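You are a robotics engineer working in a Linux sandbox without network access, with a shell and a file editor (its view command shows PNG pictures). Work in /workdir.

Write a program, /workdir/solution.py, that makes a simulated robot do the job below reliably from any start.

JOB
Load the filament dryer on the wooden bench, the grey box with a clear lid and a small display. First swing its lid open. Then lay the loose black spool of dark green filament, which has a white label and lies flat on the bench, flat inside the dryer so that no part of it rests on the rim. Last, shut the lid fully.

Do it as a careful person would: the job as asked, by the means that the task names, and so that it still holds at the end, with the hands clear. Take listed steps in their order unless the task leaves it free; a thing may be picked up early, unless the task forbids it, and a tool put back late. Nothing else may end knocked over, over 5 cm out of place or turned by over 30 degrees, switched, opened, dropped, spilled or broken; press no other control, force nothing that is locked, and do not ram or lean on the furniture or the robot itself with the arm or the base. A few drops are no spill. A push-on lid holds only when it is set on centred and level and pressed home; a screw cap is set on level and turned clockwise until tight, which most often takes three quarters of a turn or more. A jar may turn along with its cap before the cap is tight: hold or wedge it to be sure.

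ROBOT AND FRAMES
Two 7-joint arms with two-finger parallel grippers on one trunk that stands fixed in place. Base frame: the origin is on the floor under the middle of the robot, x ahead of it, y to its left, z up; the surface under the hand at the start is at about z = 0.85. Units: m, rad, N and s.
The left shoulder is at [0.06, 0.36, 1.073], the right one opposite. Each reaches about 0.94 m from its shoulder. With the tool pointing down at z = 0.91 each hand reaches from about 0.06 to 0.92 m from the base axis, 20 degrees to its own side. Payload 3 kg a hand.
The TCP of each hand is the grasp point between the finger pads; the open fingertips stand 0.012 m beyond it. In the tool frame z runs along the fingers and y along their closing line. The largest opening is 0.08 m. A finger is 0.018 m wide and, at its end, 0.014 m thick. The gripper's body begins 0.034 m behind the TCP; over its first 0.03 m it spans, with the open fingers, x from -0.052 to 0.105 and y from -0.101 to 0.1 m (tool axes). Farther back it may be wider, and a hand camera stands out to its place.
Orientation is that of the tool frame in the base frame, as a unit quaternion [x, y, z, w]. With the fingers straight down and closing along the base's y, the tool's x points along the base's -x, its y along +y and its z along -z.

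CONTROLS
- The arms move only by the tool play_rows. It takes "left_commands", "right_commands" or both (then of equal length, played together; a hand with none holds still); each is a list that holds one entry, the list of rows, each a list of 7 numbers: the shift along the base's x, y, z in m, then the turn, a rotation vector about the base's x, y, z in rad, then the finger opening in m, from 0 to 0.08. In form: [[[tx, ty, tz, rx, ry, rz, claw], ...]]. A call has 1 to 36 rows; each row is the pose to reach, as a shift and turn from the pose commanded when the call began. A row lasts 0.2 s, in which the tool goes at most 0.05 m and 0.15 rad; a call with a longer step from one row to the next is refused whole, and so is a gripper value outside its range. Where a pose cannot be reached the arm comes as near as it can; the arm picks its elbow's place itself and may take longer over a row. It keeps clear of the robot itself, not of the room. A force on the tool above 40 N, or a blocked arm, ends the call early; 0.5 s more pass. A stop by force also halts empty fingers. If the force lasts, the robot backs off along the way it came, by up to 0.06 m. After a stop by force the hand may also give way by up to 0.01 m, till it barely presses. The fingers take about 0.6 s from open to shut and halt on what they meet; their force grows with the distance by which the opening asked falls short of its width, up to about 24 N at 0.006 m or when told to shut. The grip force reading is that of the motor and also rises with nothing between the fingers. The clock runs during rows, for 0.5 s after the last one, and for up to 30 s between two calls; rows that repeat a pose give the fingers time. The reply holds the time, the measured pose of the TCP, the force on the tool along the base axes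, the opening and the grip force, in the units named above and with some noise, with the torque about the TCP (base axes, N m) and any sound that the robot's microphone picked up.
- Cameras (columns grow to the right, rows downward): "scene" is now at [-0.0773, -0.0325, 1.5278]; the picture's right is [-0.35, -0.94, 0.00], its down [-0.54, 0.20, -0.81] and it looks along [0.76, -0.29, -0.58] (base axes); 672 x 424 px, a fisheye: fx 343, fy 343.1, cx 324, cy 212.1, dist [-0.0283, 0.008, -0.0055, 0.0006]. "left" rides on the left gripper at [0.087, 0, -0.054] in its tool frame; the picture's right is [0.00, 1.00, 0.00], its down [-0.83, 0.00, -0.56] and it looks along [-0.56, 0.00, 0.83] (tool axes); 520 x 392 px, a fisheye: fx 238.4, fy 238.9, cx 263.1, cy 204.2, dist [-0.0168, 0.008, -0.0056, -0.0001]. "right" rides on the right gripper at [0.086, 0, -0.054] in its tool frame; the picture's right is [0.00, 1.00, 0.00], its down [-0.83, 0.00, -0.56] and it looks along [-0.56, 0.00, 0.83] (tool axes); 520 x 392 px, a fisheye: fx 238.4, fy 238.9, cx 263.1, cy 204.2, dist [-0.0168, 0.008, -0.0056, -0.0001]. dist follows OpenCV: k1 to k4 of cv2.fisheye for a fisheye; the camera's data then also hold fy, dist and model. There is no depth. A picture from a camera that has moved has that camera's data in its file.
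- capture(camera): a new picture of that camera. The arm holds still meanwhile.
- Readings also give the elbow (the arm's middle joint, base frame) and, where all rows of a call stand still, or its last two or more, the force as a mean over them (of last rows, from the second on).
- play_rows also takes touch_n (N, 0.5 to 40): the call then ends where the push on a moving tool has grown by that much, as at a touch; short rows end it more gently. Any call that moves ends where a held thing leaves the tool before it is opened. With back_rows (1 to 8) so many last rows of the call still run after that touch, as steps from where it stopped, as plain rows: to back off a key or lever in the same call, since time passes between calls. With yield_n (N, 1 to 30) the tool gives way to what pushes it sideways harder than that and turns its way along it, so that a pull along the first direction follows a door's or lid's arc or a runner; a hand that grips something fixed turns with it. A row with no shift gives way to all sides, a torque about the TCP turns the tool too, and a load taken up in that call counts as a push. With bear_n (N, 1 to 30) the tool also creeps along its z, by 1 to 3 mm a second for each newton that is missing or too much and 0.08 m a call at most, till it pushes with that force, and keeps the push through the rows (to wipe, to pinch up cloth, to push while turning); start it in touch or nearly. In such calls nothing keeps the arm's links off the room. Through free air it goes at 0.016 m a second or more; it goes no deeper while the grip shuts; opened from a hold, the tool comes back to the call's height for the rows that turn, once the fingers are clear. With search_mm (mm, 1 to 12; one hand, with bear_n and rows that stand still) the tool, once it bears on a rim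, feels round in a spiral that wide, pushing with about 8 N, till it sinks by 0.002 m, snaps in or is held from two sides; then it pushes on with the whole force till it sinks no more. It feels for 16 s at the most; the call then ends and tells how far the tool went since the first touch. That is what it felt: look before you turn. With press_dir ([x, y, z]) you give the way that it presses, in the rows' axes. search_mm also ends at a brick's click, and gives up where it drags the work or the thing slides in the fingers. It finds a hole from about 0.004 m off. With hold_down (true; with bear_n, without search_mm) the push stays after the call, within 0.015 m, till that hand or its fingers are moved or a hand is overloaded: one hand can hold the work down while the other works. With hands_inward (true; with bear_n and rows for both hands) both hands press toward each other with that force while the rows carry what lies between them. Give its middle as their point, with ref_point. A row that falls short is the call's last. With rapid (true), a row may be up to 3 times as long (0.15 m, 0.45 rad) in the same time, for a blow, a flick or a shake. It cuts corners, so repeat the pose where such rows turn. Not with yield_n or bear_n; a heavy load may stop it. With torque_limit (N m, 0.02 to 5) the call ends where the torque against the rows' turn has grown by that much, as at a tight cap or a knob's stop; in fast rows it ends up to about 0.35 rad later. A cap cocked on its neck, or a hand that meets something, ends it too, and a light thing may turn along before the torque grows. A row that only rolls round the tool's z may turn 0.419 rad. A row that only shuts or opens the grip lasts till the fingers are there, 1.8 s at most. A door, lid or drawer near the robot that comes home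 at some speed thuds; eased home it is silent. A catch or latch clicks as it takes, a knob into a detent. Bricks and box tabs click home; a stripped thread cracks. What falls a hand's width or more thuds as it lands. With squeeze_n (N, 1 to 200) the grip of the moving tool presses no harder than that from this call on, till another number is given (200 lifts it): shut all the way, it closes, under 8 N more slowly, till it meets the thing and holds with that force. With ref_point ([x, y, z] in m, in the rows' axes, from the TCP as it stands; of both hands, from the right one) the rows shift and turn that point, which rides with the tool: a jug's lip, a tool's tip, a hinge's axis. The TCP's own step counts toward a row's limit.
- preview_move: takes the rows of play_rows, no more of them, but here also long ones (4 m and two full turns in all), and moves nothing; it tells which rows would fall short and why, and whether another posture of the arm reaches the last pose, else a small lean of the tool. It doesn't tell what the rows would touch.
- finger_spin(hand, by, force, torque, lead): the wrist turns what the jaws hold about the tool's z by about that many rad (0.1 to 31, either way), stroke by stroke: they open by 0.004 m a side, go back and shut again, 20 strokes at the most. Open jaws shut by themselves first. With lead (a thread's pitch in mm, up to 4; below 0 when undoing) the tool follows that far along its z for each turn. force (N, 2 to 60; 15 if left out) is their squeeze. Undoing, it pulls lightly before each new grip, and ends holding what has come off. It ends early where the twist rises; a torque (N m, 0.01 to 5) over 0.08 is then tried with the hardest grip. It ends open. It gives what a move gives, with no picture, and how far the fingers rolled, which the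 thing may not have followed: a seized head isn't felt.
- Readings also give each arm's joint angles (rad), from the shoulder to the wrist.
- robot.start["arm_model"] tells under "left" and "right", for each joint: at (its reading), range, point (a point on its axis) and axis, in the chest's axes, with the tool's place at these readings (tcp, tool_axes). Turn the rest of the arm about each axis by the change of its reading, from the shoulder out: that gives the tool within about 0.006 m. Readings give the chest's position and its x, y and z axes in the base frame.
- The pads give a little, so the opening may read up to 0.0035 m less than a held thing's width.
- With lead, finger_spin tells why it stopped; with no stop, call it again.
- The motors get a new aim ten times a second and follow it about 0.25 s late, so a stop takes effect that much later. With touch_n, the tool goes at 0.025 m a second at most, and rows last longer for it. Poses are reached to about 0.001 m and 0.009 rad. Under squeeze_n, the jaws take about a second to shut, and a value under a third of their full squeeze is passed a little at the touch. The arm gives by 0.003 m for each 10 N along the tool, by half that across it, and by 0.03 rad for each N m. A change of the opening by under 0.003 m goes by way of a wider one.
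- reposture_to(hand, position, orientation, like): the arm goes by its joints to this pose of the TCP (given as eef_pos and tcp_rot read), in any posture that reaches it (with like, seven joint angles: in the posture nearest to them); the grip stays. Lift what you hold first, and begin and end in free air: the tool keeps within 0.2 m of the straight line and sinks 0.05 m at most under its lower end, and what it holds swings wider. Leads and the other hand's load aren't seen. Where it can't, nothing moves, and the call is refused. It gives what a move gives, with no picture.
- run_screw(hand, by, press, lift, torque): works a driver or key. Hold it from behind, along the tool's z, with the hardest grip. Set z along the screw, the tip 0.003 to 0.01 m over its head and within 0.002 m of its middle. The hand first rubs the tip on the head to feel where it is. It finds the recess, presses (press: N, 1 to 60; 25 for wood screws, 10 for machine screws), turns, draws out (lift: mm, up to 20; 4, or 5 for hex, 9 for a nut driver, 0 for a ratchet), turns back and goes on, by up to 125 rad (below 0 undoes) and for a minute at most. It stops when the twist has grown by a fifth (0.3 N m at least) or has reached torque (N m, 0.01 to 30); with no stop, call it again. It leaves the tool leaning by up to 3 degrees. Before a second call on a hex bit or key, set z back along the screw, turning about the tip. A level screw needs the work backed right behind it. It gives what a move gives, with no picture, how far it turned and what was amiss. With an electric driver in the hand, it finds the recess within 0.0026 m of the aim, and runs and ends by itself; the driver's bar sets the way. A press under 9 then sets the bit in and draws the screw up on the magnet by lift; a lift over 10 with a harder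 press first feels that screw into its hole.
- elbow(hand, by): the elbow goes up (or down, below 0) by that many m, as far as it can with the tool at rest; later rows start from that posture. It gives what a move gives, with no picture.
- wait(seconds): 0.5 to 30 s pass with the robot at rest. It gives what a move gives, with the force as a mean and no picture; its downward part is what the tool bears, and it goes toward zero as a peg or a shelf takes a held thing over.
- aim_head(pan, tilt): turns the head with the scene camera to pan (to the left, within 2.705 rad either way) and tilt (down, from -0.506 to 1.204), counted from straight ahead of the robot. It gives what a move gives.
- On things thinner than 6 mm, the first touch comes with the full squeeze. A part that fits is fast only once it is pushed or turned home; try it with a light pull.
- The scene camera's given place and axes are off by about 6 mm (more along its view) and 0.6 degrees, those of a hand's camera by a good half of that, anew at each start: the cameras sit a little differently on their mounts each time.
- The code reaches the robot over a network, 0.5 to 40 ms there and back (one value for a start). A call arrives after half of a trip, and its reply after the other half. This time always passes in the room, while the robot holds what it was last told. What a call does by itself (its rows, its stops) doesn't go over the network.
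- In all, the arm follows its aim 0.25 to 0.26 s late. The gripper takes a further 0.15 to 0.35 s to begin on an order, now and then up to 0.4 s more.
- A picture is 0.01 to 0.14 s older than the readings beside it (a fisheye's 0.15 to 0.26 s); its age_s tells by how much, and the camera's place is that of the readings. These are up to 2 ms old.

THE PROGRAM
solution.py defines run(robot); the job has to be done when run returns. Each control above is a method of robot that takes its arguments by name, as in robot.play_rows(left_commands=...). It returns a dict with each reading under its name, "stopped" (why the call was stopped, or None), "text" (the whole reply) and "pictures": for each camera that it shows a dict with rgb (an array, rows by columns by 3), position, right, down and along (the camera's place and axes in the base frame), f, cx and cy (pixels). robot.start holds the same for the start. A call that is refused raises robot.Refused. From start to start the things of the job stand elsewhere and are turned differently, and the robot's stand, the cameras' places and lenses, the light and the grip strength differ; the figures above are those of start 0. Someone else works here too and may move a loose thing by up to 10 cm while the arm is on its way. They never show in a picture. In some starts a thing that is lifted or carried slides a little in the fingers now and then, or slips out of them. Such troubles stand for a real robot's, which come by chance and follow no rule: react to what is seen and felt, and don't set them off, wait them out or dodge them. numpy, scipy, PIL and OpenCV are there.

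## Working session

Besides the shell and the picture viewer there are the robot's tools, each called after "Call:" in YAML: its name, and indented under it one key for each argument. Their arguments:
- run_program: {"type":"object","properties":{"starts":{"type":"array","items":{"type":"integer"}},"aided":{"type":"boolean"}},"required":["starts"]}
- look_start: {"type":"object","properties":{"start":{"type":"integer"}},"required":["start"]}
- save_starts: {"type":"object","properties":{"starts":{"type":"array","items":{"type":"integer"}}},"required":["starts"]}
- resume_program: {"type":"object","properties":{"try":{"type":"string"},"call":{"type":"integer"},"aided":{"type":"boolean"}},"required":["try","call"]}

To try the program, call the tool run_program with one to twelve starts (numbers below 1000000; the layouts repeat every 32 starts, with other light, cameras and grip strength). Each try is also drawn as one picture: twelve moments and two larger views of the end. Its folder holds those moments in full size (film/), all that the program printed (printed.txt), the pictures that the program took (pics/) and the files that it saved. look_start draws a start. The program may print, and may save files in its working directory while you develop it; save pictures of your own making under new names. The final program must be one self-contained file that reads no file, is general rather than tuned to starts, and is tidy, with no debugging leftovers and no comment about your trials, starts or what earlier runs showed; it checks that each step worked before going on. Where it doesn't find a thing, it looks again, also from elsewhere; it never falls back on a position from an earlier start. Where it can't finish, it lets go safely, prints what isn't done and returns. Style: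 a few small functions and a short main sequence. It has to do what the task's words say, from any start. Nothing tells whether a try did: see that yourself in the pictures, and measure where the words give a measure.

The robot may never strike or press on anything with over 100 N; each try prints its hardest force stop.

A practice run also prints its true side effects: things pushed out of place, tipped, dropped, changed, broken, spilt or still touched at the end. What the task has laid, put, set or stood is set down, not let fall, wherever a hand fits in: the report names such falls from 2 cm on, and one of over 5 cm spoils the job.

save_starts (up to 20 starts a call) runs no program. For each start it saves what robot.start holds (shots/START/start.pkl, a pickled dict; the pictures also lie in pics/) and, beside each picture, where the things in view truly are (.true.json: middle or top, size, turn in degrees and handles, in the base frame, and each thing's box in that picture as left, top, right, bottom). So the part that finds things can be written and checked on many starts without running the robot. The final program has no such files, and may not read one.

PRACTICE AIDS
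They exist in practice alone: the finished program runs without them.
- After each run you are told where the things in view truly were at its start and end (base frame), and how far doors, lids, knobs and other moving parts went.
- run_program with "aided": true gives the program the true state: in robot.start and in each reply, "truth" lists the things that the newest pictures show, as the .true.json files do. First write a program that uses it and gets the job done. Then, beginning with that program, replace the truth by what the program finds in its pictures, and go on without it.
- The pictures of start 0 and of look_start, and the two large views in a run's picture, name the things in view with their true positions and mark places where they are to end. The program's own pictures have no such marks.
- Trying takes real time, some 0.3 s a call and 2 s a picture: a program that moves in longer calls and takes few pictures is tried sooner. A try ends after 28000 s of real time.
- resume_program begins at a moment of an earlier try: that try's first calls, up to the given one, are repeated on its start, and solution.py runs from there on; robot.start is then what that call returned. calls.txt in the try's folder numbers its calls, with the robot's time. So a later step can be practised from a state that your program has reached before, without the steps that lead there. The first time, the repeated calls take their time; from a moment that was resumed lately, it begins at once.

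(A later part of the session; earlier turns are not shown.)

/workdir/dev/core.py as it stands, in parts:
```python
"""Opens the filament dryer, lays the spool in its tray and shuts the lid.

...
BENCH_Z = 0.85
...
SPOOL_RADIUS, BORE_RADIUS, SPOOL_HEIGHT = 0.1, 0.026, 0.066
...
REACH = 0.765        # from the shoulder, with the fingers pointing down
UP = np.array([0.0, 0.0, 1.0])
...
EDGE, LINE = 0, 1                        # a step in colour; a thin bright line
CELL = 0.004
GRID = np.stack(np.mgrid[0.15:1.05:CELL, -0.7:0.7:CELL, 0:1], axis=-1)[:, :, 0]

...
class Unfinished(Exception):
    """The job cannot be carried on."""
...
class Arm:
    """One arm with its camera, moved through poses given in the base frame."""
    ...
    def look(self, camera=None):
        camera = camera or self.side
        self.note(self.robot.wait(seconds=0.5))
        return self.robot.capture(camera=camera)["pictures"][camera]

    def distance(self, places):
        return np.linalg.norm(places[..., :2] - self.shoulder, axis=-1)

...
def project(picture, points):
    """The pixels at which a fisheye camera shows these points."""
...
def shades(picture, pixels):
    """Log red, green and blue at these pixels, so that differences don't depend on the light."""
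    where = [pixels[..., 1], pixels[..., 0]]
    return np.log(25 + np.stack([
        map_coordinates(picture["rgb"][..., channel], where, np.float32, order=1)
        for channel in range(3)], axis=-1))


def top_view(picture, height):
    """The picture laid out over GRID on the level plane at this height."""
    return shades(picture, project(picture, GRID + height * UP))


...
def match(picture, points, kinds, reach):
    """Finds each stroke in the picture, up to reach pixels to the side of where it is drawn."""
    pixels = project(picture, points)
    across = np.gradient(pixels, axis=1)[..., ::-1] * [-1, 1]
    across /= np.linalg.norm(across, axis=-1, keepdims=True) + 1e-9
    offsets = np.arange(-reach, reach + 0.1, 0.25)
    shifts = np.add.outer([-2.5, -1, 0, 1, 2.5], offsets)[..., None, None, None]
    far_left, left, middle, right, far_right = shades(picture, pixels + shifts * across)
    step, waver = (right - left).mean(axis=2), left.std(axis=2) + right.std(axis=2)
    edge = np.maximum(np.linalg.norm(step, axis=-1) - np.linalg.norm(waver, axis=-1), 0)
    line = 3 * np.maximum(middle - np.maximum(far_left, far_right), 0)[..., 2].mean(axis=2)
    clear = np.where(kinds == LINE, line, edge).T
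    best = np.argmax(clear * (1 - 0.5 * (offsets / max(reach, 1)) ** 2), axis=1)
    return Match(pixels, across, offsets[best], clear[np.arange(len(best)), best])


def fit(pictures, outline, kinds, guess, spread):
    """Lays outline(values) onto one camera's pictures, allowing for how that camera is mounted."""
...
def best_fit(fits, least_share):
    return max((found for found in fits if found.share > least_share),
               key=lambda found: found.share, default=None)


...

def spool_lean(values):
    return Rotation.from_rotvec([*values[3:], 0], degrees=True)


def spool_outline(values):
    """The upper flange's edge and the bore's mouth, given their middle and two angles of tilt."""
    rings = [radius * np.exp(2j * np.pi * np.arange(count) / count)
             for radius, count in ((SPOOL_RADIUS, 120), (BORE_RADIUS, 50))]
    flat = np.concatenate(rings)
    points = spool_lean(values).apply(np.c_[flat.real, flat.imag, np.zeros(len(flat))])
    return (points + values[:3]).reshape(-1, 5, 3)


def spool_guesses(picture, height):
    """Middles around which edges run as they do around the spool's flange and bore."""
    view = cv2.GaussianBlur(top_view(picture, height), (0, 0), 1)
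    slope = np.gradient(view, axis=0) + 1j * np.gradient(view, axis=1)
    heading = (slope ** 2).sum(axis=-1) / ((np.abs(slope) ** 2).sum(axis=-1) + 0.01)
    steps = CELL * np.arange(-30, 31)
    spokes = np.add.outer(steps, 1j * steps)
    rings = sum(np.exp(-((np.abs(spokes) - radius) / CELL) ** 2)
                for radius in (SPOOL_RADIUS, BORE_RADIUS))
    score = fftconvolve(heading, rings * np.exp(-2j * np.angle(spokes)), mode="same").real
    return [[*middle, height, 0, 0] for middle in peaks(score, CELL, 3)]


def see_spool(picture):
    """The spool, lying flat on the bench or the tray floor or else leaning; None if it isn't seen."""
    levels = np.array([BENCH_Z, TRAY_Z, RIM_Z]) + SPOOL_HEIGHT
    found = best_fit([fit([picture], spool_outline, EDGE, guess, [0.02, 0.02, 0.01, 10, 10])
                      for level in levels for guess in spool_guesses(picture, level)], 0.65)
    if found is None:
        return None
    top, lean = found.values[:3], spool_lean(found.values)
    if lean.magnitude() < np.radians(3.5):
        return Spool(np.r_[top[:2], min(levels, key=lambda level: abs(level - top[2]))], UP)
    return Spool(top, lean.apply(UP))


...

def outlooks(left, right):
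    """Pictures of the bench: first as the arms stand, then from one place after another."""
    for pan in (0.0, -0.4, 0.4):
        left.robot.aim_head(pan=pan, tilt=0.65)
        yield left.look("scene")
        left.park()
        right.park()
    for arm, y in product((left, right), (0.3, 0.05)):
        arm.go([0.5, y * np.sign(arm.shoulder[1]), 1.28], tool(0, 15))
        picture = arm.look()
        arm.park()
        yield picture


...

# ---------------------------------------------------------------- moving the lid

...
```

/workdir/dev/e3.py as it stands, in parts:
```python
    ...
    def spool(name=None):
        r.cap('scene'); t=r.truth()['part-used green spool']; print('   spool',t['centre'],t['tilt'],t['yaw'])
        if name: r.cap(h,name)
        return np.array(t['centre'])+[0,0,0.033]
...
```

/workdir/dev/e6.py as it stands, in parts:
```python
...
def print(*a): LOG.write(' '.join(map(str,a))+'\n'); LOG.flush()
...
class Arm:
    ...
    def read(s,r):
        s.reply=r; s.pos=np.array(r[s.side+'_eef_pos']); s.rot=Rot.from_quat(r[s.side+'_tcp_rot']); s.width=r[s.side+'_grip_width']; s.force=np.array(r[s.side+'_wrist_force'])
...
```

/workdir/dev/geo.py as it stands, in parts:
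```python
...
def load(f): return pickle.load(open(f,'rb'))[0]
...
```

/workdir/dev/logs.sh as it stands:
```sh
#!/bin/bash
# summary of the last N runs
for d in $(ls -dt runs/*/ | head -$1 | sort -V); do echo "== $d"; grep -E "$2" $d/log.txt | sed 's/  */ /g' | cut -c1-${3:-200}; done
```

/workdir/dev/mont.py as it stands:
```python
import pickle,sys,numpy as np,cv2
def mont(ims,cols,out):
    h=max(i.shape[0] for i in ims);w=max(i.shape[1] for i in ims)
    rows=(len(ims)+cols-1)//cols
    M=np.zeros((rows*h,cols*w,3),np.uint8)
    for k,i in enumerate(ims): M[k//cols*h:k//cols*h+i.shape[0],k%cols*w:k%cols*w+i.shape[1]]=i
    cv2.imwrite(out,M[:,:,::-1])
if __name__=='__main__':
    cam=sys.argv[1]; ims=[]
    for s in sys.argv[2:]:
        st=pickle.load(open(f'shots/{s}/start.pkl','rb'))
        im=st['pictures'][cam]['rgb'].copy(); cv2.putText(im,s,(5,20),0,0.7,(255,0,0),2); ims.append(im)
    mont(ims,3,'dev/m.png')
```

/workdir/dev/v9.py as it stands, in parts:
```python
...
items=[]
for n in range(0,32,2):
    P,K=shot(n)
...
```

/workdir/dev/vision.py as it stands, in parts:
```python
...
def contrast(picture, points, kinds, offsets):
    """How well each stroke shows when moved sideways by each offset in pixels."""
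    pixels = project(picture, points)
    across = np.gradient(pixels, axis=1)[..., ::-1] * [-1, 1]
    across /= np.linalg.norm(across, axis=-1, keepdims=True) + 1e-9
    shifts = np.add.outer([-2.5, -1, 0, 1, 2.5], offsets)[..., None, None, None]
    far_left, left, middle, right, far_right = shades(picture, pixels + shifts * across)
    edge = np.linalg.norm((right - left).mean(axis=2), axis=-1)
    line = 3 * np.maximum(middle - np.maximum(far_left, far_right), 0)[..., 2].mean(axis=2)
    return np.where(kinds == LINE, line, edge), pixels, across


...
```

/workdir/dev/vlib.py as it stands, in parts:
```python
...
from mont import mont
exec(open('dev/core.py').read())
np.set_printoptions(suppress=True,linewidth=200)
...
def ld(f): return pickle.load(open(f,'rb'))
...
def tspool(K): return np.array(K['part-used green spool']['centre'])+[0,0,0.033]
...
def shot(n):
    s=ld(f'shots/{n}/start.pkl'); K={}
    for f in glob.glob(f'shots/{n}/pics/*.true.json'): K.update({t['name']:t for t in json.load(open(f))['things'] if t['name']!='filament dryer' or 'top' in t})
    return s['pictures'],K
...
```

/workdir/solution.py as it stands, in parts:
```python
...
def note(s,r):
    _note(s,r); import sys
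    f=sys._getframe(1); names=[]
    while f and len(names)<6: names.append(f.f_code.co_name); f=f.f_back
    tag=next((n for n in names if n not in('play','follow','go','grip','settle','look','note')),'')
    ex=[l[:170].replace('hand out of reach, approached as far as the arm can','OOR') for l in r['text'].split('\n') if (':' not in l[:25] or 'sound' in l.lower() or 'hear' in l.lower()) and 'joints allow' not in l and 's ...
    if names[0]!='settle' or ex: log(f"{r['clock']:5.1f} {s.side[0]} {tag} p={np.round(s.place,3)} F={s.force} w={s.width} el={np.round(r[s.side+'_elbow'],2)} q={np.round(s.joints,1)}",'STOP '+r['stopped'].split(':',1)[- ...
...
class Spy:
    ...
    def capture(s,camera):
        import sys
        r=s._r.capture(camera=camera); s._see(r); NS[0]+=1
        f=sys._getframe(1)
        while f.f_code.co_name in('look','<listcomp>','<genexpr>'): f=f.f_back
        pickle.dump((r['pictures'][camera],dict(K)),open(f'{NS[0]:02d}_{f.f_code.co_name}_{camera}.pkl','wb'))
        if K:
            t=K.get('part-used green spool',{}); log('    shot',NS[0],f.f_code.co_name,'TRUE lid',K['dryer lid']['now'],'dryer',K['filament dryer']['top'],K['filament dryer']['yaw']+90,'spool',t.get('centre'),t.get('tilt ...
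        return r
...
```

```bash
cd /workdir; python - <<'E'
s=open('dev/core.py').read()
s=s.replace('''    step, waver = (right - left).mean(axis=2), left.std(axis=2) + right.std(axis=2)
    edge = np.maximum(np.linalg.norm(step, axis=-1) - np.linalg.norm(waver, axis=-1), 0)
''','''    edge = np.linalg.norm((right - left).mean(axis=2), axis=-1)
''')
a=s.index('def spool_lean'); b=s.index('def spool_guesses')
s=s[:a]+'''def spool_lean(values):
    return Rotation.from_rotvec([*values[3:], 0], degrees=True)


def ring(values, radius, count):
    """A circle on the upper flange, whose middle and two angles of tilt are given by values."""
    angles = 2 * np.pi * np.arange(count) / count
    flat = radius * np.c_[np.cos(angles), np.sin(angles), np.zeros(count)]
    return spool_lean(values).apply(flat) + values[:3]


def spool_outline(values):
    return np.r_[ring(values, SPOOL_RADIUS, 120), ring(values, BORE_RADIUS, 50)].reshape(-1, 5, 3)


def fit_spool(picture, guess):
    """Clutter has edges enough to fit any circle, but not the flange's plain face."""
    found = fit([picture], spool_outline, EDGE, guess, [0.02, 0.02, 0.01, 10, 10])
    face = shades(picture, project(picture, ring(found.values, 0.06, 72))).mean(axis=-1)
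    return found._replace(share=found.share - 3 * np.median(np.abs(np.diff(face))))


'''+s[b:]
s=s.replace('''    found = best_fit([fit([picture], spool_outline, EDGE, guess, [0.02, 0.02, 0.01, 10, 10])
                      for level in levels for guess in spool_guesses(picture, level)], 0.65)''','''    found = best_fit([fit_spool(picture, guess)
                      for level in levels for guess in spool_guesses(picture, level)], 0.52)''')
s=s.replace("np.mgrid[0.15:1.05:CELL, -0.7:0.7:CELL, 0:1]","np.mgrid[0.1:1.0:CELL, -0.6:0.6:CELL, 0:1]")
open('dev/core.py','w').write(s)
E
sed -i 's/range(0,32,2)/range(32)/' dev/v9.py; python dev/v9.py; python dev/v10.py; python - <<'E'
import pickle,numpy as np
np.set_printoptions(suppress=True,linewidth=200,precision=2)
G,B=pickle.load(open('/workdir/dev/GB.pkl','rb'))
for b in sorted(B,key=lambda b:-b[1])[:12]: print(b[0].ljust(28),np.array(b[1:])[[0,5,8,9,10,11,12,13]],[round(g[1],2) for g in G if g[0]==b[0]])
E
```

```text
share tight oriented label spread rough
scene 41 41
[0.67 0.59 0.82 0.88 0.06 0.01] [0.87 0.94 0.96 1.12 0.1  0.01]
left 32 30
[0.56 0.47 0.85 0.55 0.09 0.01] [0.86 0.91 0.94 0.85 0.26 0.01]
right 32 32
[0.63 0.64 0.69 0.15 0.21 0.01] [0.77 0.81 0.92 0.44 0.36 0.01]
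inspect 23 23
[0.72 0.75 0.87 0.68 0.37 0.01] [0.76 0.82 0.96 1.15 0.67 0.03]
283 [0.5  0.65 0.72 1.61 1.45 0.09] [0.3  0.2  0.26 0.   0.04 0.  ]
[0.41 0.46 0.56 1.26 1.28 0.04]
29scene                      [ 0.62  0.01  0.54 -0.11  0.94  0.31  4.5   0.05] [np.float64(0.78)]
6scene                       [ 0.6   0.01  0.6  -0.18  0.94  0.2   3.34  0.04] [np.float64(0.86)]
12scene                      [ 0.59  0.01  0.54 -0.13  0.95  0.84  4.8   0.07] [np.float64(0.82)]
28scene                      [ 0.57  0.01  0.55 -0.17  0.97  2.51  3.29  0.05] [np.float64(0.89)]
18scene                      [ 0.57  0.01  0.67 -0.19  0.95 -0.58  2.33  0.04] [np.float64(0.8)]
27scene                      [  0.56   0.01   0.6   -0.18   0.92  -2.48 -15.4    0.05] [np.float64(0.74)]
start38/08_find_spool_scene  [ 0.56  0.01  0.6  -0.18  0.97 -0.29  3.82  0.05] [np.float64(0.89)]
2scene                       [ 0.55  0.01  0.56 -0.13  0.97 -0.4   4.29  0.06] [np.float64(0.87)]
25scene                      [ 0.55  0.01  0.52 -0.11  0.97  0.02  4.82  0.06] [np.float64(0.88)]
24scene                      [ 0.55  0.01  0.44 -0.11  0.97  1.81  5.41  0.05] [np.float64(0.91)]
start47/08_find_spool_scene  [ 0.54  0.01  0.39 -0.08  0.94 -0.73 -9.88  0.04] [np.float64(0.89)]
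20scene                      [  0.53   0.01   0.5   -0.12   0.95  -1.54 -11.21   0.06] [np.float64(0.9)]
```

```bash
cd /workdir; cat > dev/log_hooks.py <<'E'

# ======================= DEV HOOKS
import pickle, time, sys
LOG=open('log.txt','w'); K={}; NS=[0]
def log(*a): LOG.write(' '.join(map(str,a))+'\n'); LOG.flush()
_note=Arm.note
def note(s,r):
    _note(s,r)
    f=sys._getframe(1); names=[]
    while f and len(names)<6: names.append(f.f_code.co_name); f=f.f_back
    tag=next((n for n in names if n not in('play','follow','go','grip','look','note')),'')
    ex=[l[:170].replace('hand out of reach, approached as far as the arm can','OOR') for l in r['text'].split('\n') if (':' not in l[:25] or 'sound' in l.lower() or 'hear' in l.lower()) and 'joints allow' not in l and 'stopped in' not in l]
    if names[0]!='look' or ex: log(f"{r['clock']:5.1f} {s.side[0]} {tag} p={np.round(s.place,3)} F={np.array(r[s.side+'_wrist_force'])} w={s.width} el={np.round(r[s.side+'_elbow'],2)} q={np.round(s.joints,1)}",'STOP '+r['stopped'].split(':',1)[-1][:70] if r['stopped'] else '',ex or '')
Arm.note=note
class Spy:
    def __init__(s,robot): s._r=robot; s._see(robot.start)
    def _see(s,r): K.update({t['name']:t for t in r.get('truth') or [] if t['name']!='filament dryer' or 'top' in t})
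    def __getattr__(s,n): return getattr(s._r,n)
    def capture(s,camera):
        r=s._r.capture(camera=camera); s._see(r); NS[0]+=1
        f=sys._getframe(1)
        while f.f_code.co_name in('look','<listcomp>','<genexpr>','outlooks'): f=f.f_back
        pickle.dump((r['pictures'][camera],dict(K)),open(f'{NS[0]:02d}_{f.f_code.co_name}_{camera}.pkl','wb'))
        if K:
            t=K.get('part-used green spool',{}); log('    shot',NS[0],f.f_code.co_name,'TRUE lid',K['dryer lid']['now'],'dryer',K['filament dryer']['top'],K['filament dryer']['yaw']+90,'spool',t.get('centre'),t.get('tilt'))
        return r
SH=[[]]
_bf=best_fit
def best_fit(f,l): SH[0]=[float(round(x.share,2)) for x in sorted(f,key=lambda x:-x.share)][:5]; return _bf(f,l)
_sv=survey
def survey(arm,rough):
    d=_sv(arm,rough); log('  SEEN dryer',NS[0],d and np.round(d,4).tolist(),SH[0],np.round(arm.mount*[1e3,1e3,1e3,1,1,1],1)); return d
_ss=see_spool
def see_spool(p):
    s=_ss(p); log('  SEEN spool',NS[0],s and (np.round(s.top,4).tolist(),round(float(np.degrees(np.arccos(s.axis[2]))),1)),SH[0]); return s
_fp=free_place
def free_place(*a):
    p=_fp(*a); log('  SEEN free',np.round(p,3)); return p
_run=run
def run(robot): _run(Spy(robot))
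E
sed -i '/self.force = /d' dev/core.py; cat dev/core.py dev/log_hooks.py > solution.py; python -c "import ast;ast.parse(open('solution.py').read())"
```

```text
(no output)
```

Call:
run_program:
  starts: [38]
  aided: true

```text
start 38: the program ran to its end; ended at 225 s after 129 calls; force stops 0; side effects: none; picture: runs/015_start38/film.png
truly, at the start (base frame, m): dryer lid middle [0.765, 0.09, 0.952], turned to -0.0 degrees (shut 0.0, open 105.0); part-used green spool middle [0.639, -0.198, 0.883], turned -176.0 degrees; filament dryer top [0.77, 0.09, 0.89], turned -90.0 degrees
truly, at the end (base frame, m): dryer lid middle [0.765, 0.09, 0.952], turned to -0.0 degrees (shut 0.0, open 105.0); part-used green spool middle [0.77, 0.088, 0.923], turned -177.0 degrees
truly, parts that move: dryer lid turns from 0 (shut) to 105 (open) degrees: -0 at the start, -0 to 105 on the way, -0 at the end; heat dial turns from -60 (shut) to 60 (open) degrees: -0 at the start, -0 to -0 on the way, -0 at the end; start key slides from 0 (shut) to 3 (open) mm: -0 at the start, -0 to -0 on the way, -0 at the end; bench scale tare button slides from 0 (shut) to 2 (open) mm: -0 at the start, -0 to -0 on the way, -0 at the end
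```

```bash
cd /workdir; dev/logs.sh 1 'SEEN|TRUE|STOP|heard|OOR' 190; cat runs/015_start38/printed.txt
```

```text
== runs/015_start38/
 shot 1 find_dryer TRUE lid -0.0 dryer [0.77, 0.09, 0.89] 0.0 spool [0.639, -0.198, 0.883] 0
 7.8 l unwind p=[0.587 0.096 1.17 ] F=[-0.1 -0.2 0.6] w=0.0801 el=[0.12 0.32 1.39] q=[ 0.2 -0.1 0.3 1.9 -0.1 1. 0.6] ['left OOR: row 1']
 shot 2 survey TRUE lid -0.0 dryer [0.77, 0.09, 0.89] 0.0 spool [0.639, -0.198, 0.883] 0
 shot 3 survey TRUE lid -0.0 dryer [0.77, 0.09, 0.89] 0.0 spool [0.639, -0.198, 0.883] 0
 SEEN dryer 3 [0.7703, 0.0873, -0.2068, 0.0] [0.63, 0.63, 0.2, 0.17, 0.17] [-2.1 -1. -5.6 0.1 -0.2 0. ]
 33.0 l unwind p=[0.58 0.088 1.17 ] F=[ 0.1 -0.1 0.5] w=0.08 el=[0.11 0.32 1.39] q=[ 0.1 -0.1 0.4 2. -0.1 1. 0.6] ['left OOR: row 1']
 shot 4 survey TRUE lid 72.1 dryer [0.77, 0.09, 0.89] 0.0 spool [0.639, -0.198, 0.883] 0
 shot 5 survey TRUE lid 72.1 dryer [0.77, 0.09, 0.89] 0.0 spool [0.639, -0.198, 0.883] 0
 SEEN dryer 5 [0.7701, 0.0874, -0.1675, 72.5] [0.68, 0.67, 0.21, 0.21, 0.17] [-1.9 -0.5 -7.5 0.1 -0.1 0. ]
 62.2 l unwind p=[0.579 0.089 1.171] F=[0.3 0.6 0.4] w=0.0801 el=[0.11 0.32 1.4 ] q=[-0. -0.1 0.5 2. -0.1 1. 0.5] ['left OOR: row 1']
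 shot 6 survey TRUE lid 105.0 dryer [0.77, 0.09, 0.89] 0.0 spool [0.639, -0.198, 0.883] 0
 shot 7 survey TRUE lid 105.0 dryer [0.77, 0.09, 0.89] 0.0 spool [0.639, -0.198, 0.883] 0
 SEEN dryer 7 [0.77, 0.0881, -0.0843, 105.0] [0.66, 0.65, 0.21, 0.21, 0.16] [-1.9 -0.2 -7.6 0.1 -0.1 0. ]
 shot 8 find_spool TRUE lid 105.0 dryer [0.77, 0.09, 0.89] 0.0 spool [0.639, -0.198, 0.883] 0
 SEEN spool 8 ([0.6479, -0.1944, 0.916], 0.0) [0.89, 0.73, 0.56, 0.42, 0.41]
 shot 9 free_place TRUE lid 105.0 dryer [0.77, 0.09, 0.89] 0.0 spool [0.639, -0.198, 0.883] 0
 shot 10 free_place TRUE lid 105.0 dryer [0.77, 0.09, 0.89] 0.0 spool [0.639, -0.198, 0.883] 0
 shot 11 free_place TRUE lid 105.0 dryer [0.77, 0.09, 0.89] 0.0 spool [0.639, -0.198, 0.883] 0
 shot 12 free_place TRUE lid 105.0 dryer [0.77, 0.09, 0.89] 0.0 spool [0.639, -0.198, 0.883] 0
 SEEN free [ 0.472 -0.052 0.85 ]
 shot 13 load_spool TRUE lid 105.0 dryer [0.77, 0.09, 0.89] 0.0 spool [0.639, -0.198, 0.883] 0
 SEEN spool 13 ([0.6376, -0.1959, 0.916], 0.0) [0.75, 0.4, 0.35, 0.32, 0.29]
114.7 r let_go p=[ 0.472 -0.051 0.913] F=[-0.2 -1.1 -1.4] w=0.0256 el=[ 0.16 -0.29 1.37] q=[ 0.6 0.1 0. 2.3 -0. 0.7 0.6] STOP the force on the tool changed by as much as was asked; the comma
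 shot 14 load_spool TRUE lid 105.0 dryer [0.77, 0.09, 0.89] 0.0 spool [0.473, -0.051, 0.883] 0
 SEEN spool 14 ([0.4732, -0.0512, 0.916], 0.0) [0.79, 0.36, 0.34, 0.32, 0.3]
 shot 15 load_spool TRUE lid 105.0 dryer [0.77, 0.09, 0.89] 0.0 spool [0.473, -0.051, 0.883] 0
 SEEN spool 15 ([0.4732, -0.0512, 0.916], 0.0) [0.69, 0.38, 0.37, 0.37, 0.29]
147.3 l let_go p=[0.77 0.087 0.951] F=[-0.4 0.8 -0.2] w=0.0253 el=[0.35 0.32 1.21] q=[-0.1 0.9 0.7 1.1 -0.6 1.3 0.6] STOP the force on the tool changed by as much as was asked; the commanded
 shot 16 load_spool TRUE lid 105.0 dryer [0.77, 0.09, 0.89] 0.0 spool [0.77, 0.088, 0.923] 0
 SEEN spool 16 ([0.7701, 0.0872, 0.956], 0.0) [0.7, 0.34, 0.32, 0.27, 0.27]
156.3 l unwind p=[0.58 0.088 1.169] F=[0. 0.5 0. ] w=0.0801 el=[0.1 0.31 1.39] q=[-0.5 -0.1 1. 2. -0. 1. 0.5] ['left OOR: row 1']
 shot 17 survey TRUE lid 105.0 dryer [0.77, 0.09, 0.89] 0.0 spool [0.77, 0.088, 0.923] 0
 shot 18 survey TRUE lid 105.0 dryer [0.77, 0.09, 0.89] 0.0 spool [0.77, 0.088, 0.923] 0
 SEEN dryer 18 [0.77, 0.0877, -0.0631, 105.0] [0.6, 0.6, 0.16, 0.16, 0.14] [-2. -0.4 -6.5 0.1 -0.2 -0. ]
186.7 l unwind p=[0.583 0.088 1.171] F=[-0.7 0.1 0.1] w=0.0801 el=[0.12 0.33 1.39] q=[ 0.5 -0.1 0. 1.9 -0.1 1. 0.6] ['left OOR: row 1']
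 shot 19 survey TRUE lid 72.0 dryer [0.77, 0.09, 0.89] 0.0 spool [0.77, 0.088, 0.923] 0
 shot 20 survey TRUE lid 72.0 dryer [0.77, 0.09, 0.89] 0.0 spool [0.77, 0.088, 0.923] 0
 SEEN dryer 20 [0.7701, 0.0878, -0.1477, 72.0] [0.6, 0.6, 0.17, 0.15, 0.14] [-2.2 -0.4 -6.6 0.1 -0.2 -0. ]
212.6 l unwind p=[0.58 0.089 1.171] F=[-0.3 0.4 -0.5] w=0.0799 el=[0.11 0.33 1.39] q=[ 0.8 -0.1 -0.3 2. -0.2 1. 0.6] ['left OOR: row 1']
 shot 21 survey TRUE lid -0.0 dryer [0.77, 0.09, 0.89] 0.0 spool [0.77, 0.088, 0.923] 0
 shot 22 survey TRUE lid -0.0 dryer [0.77, 0.09, 0.89] 0.0 spool [0.77, 0.088, 0.923] 0
 SEEN dryer 22 [0.7707, 0.0876, -0.0572, 0.0] [0.57, 0.57, 0.2, 0.17, 0.16] [-2.2 -0.8 -5. 0.1 -0.2 0. ]
```

View /workdir/runs/015_start38/film.png

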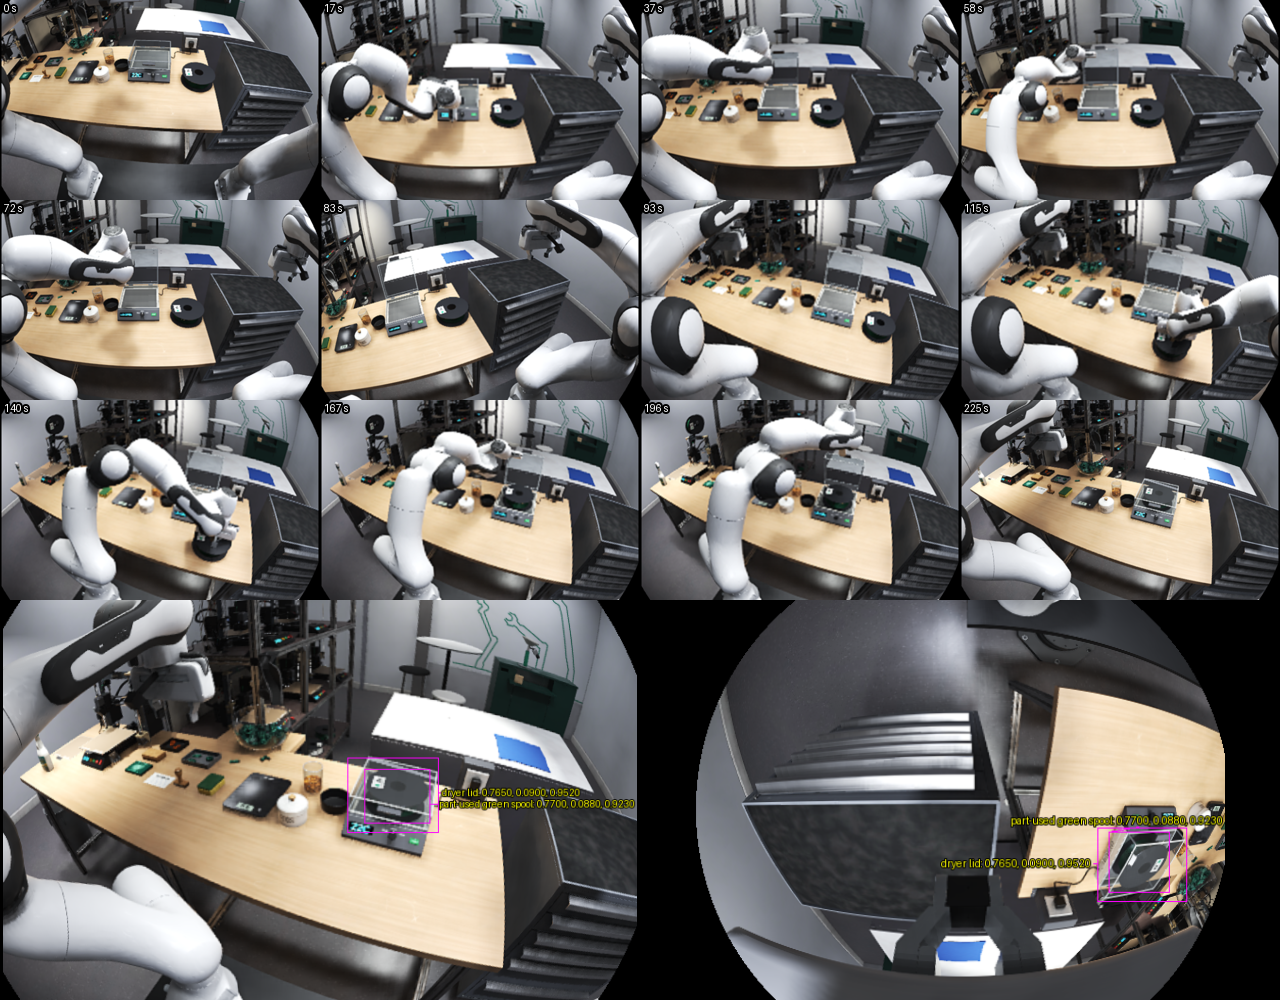

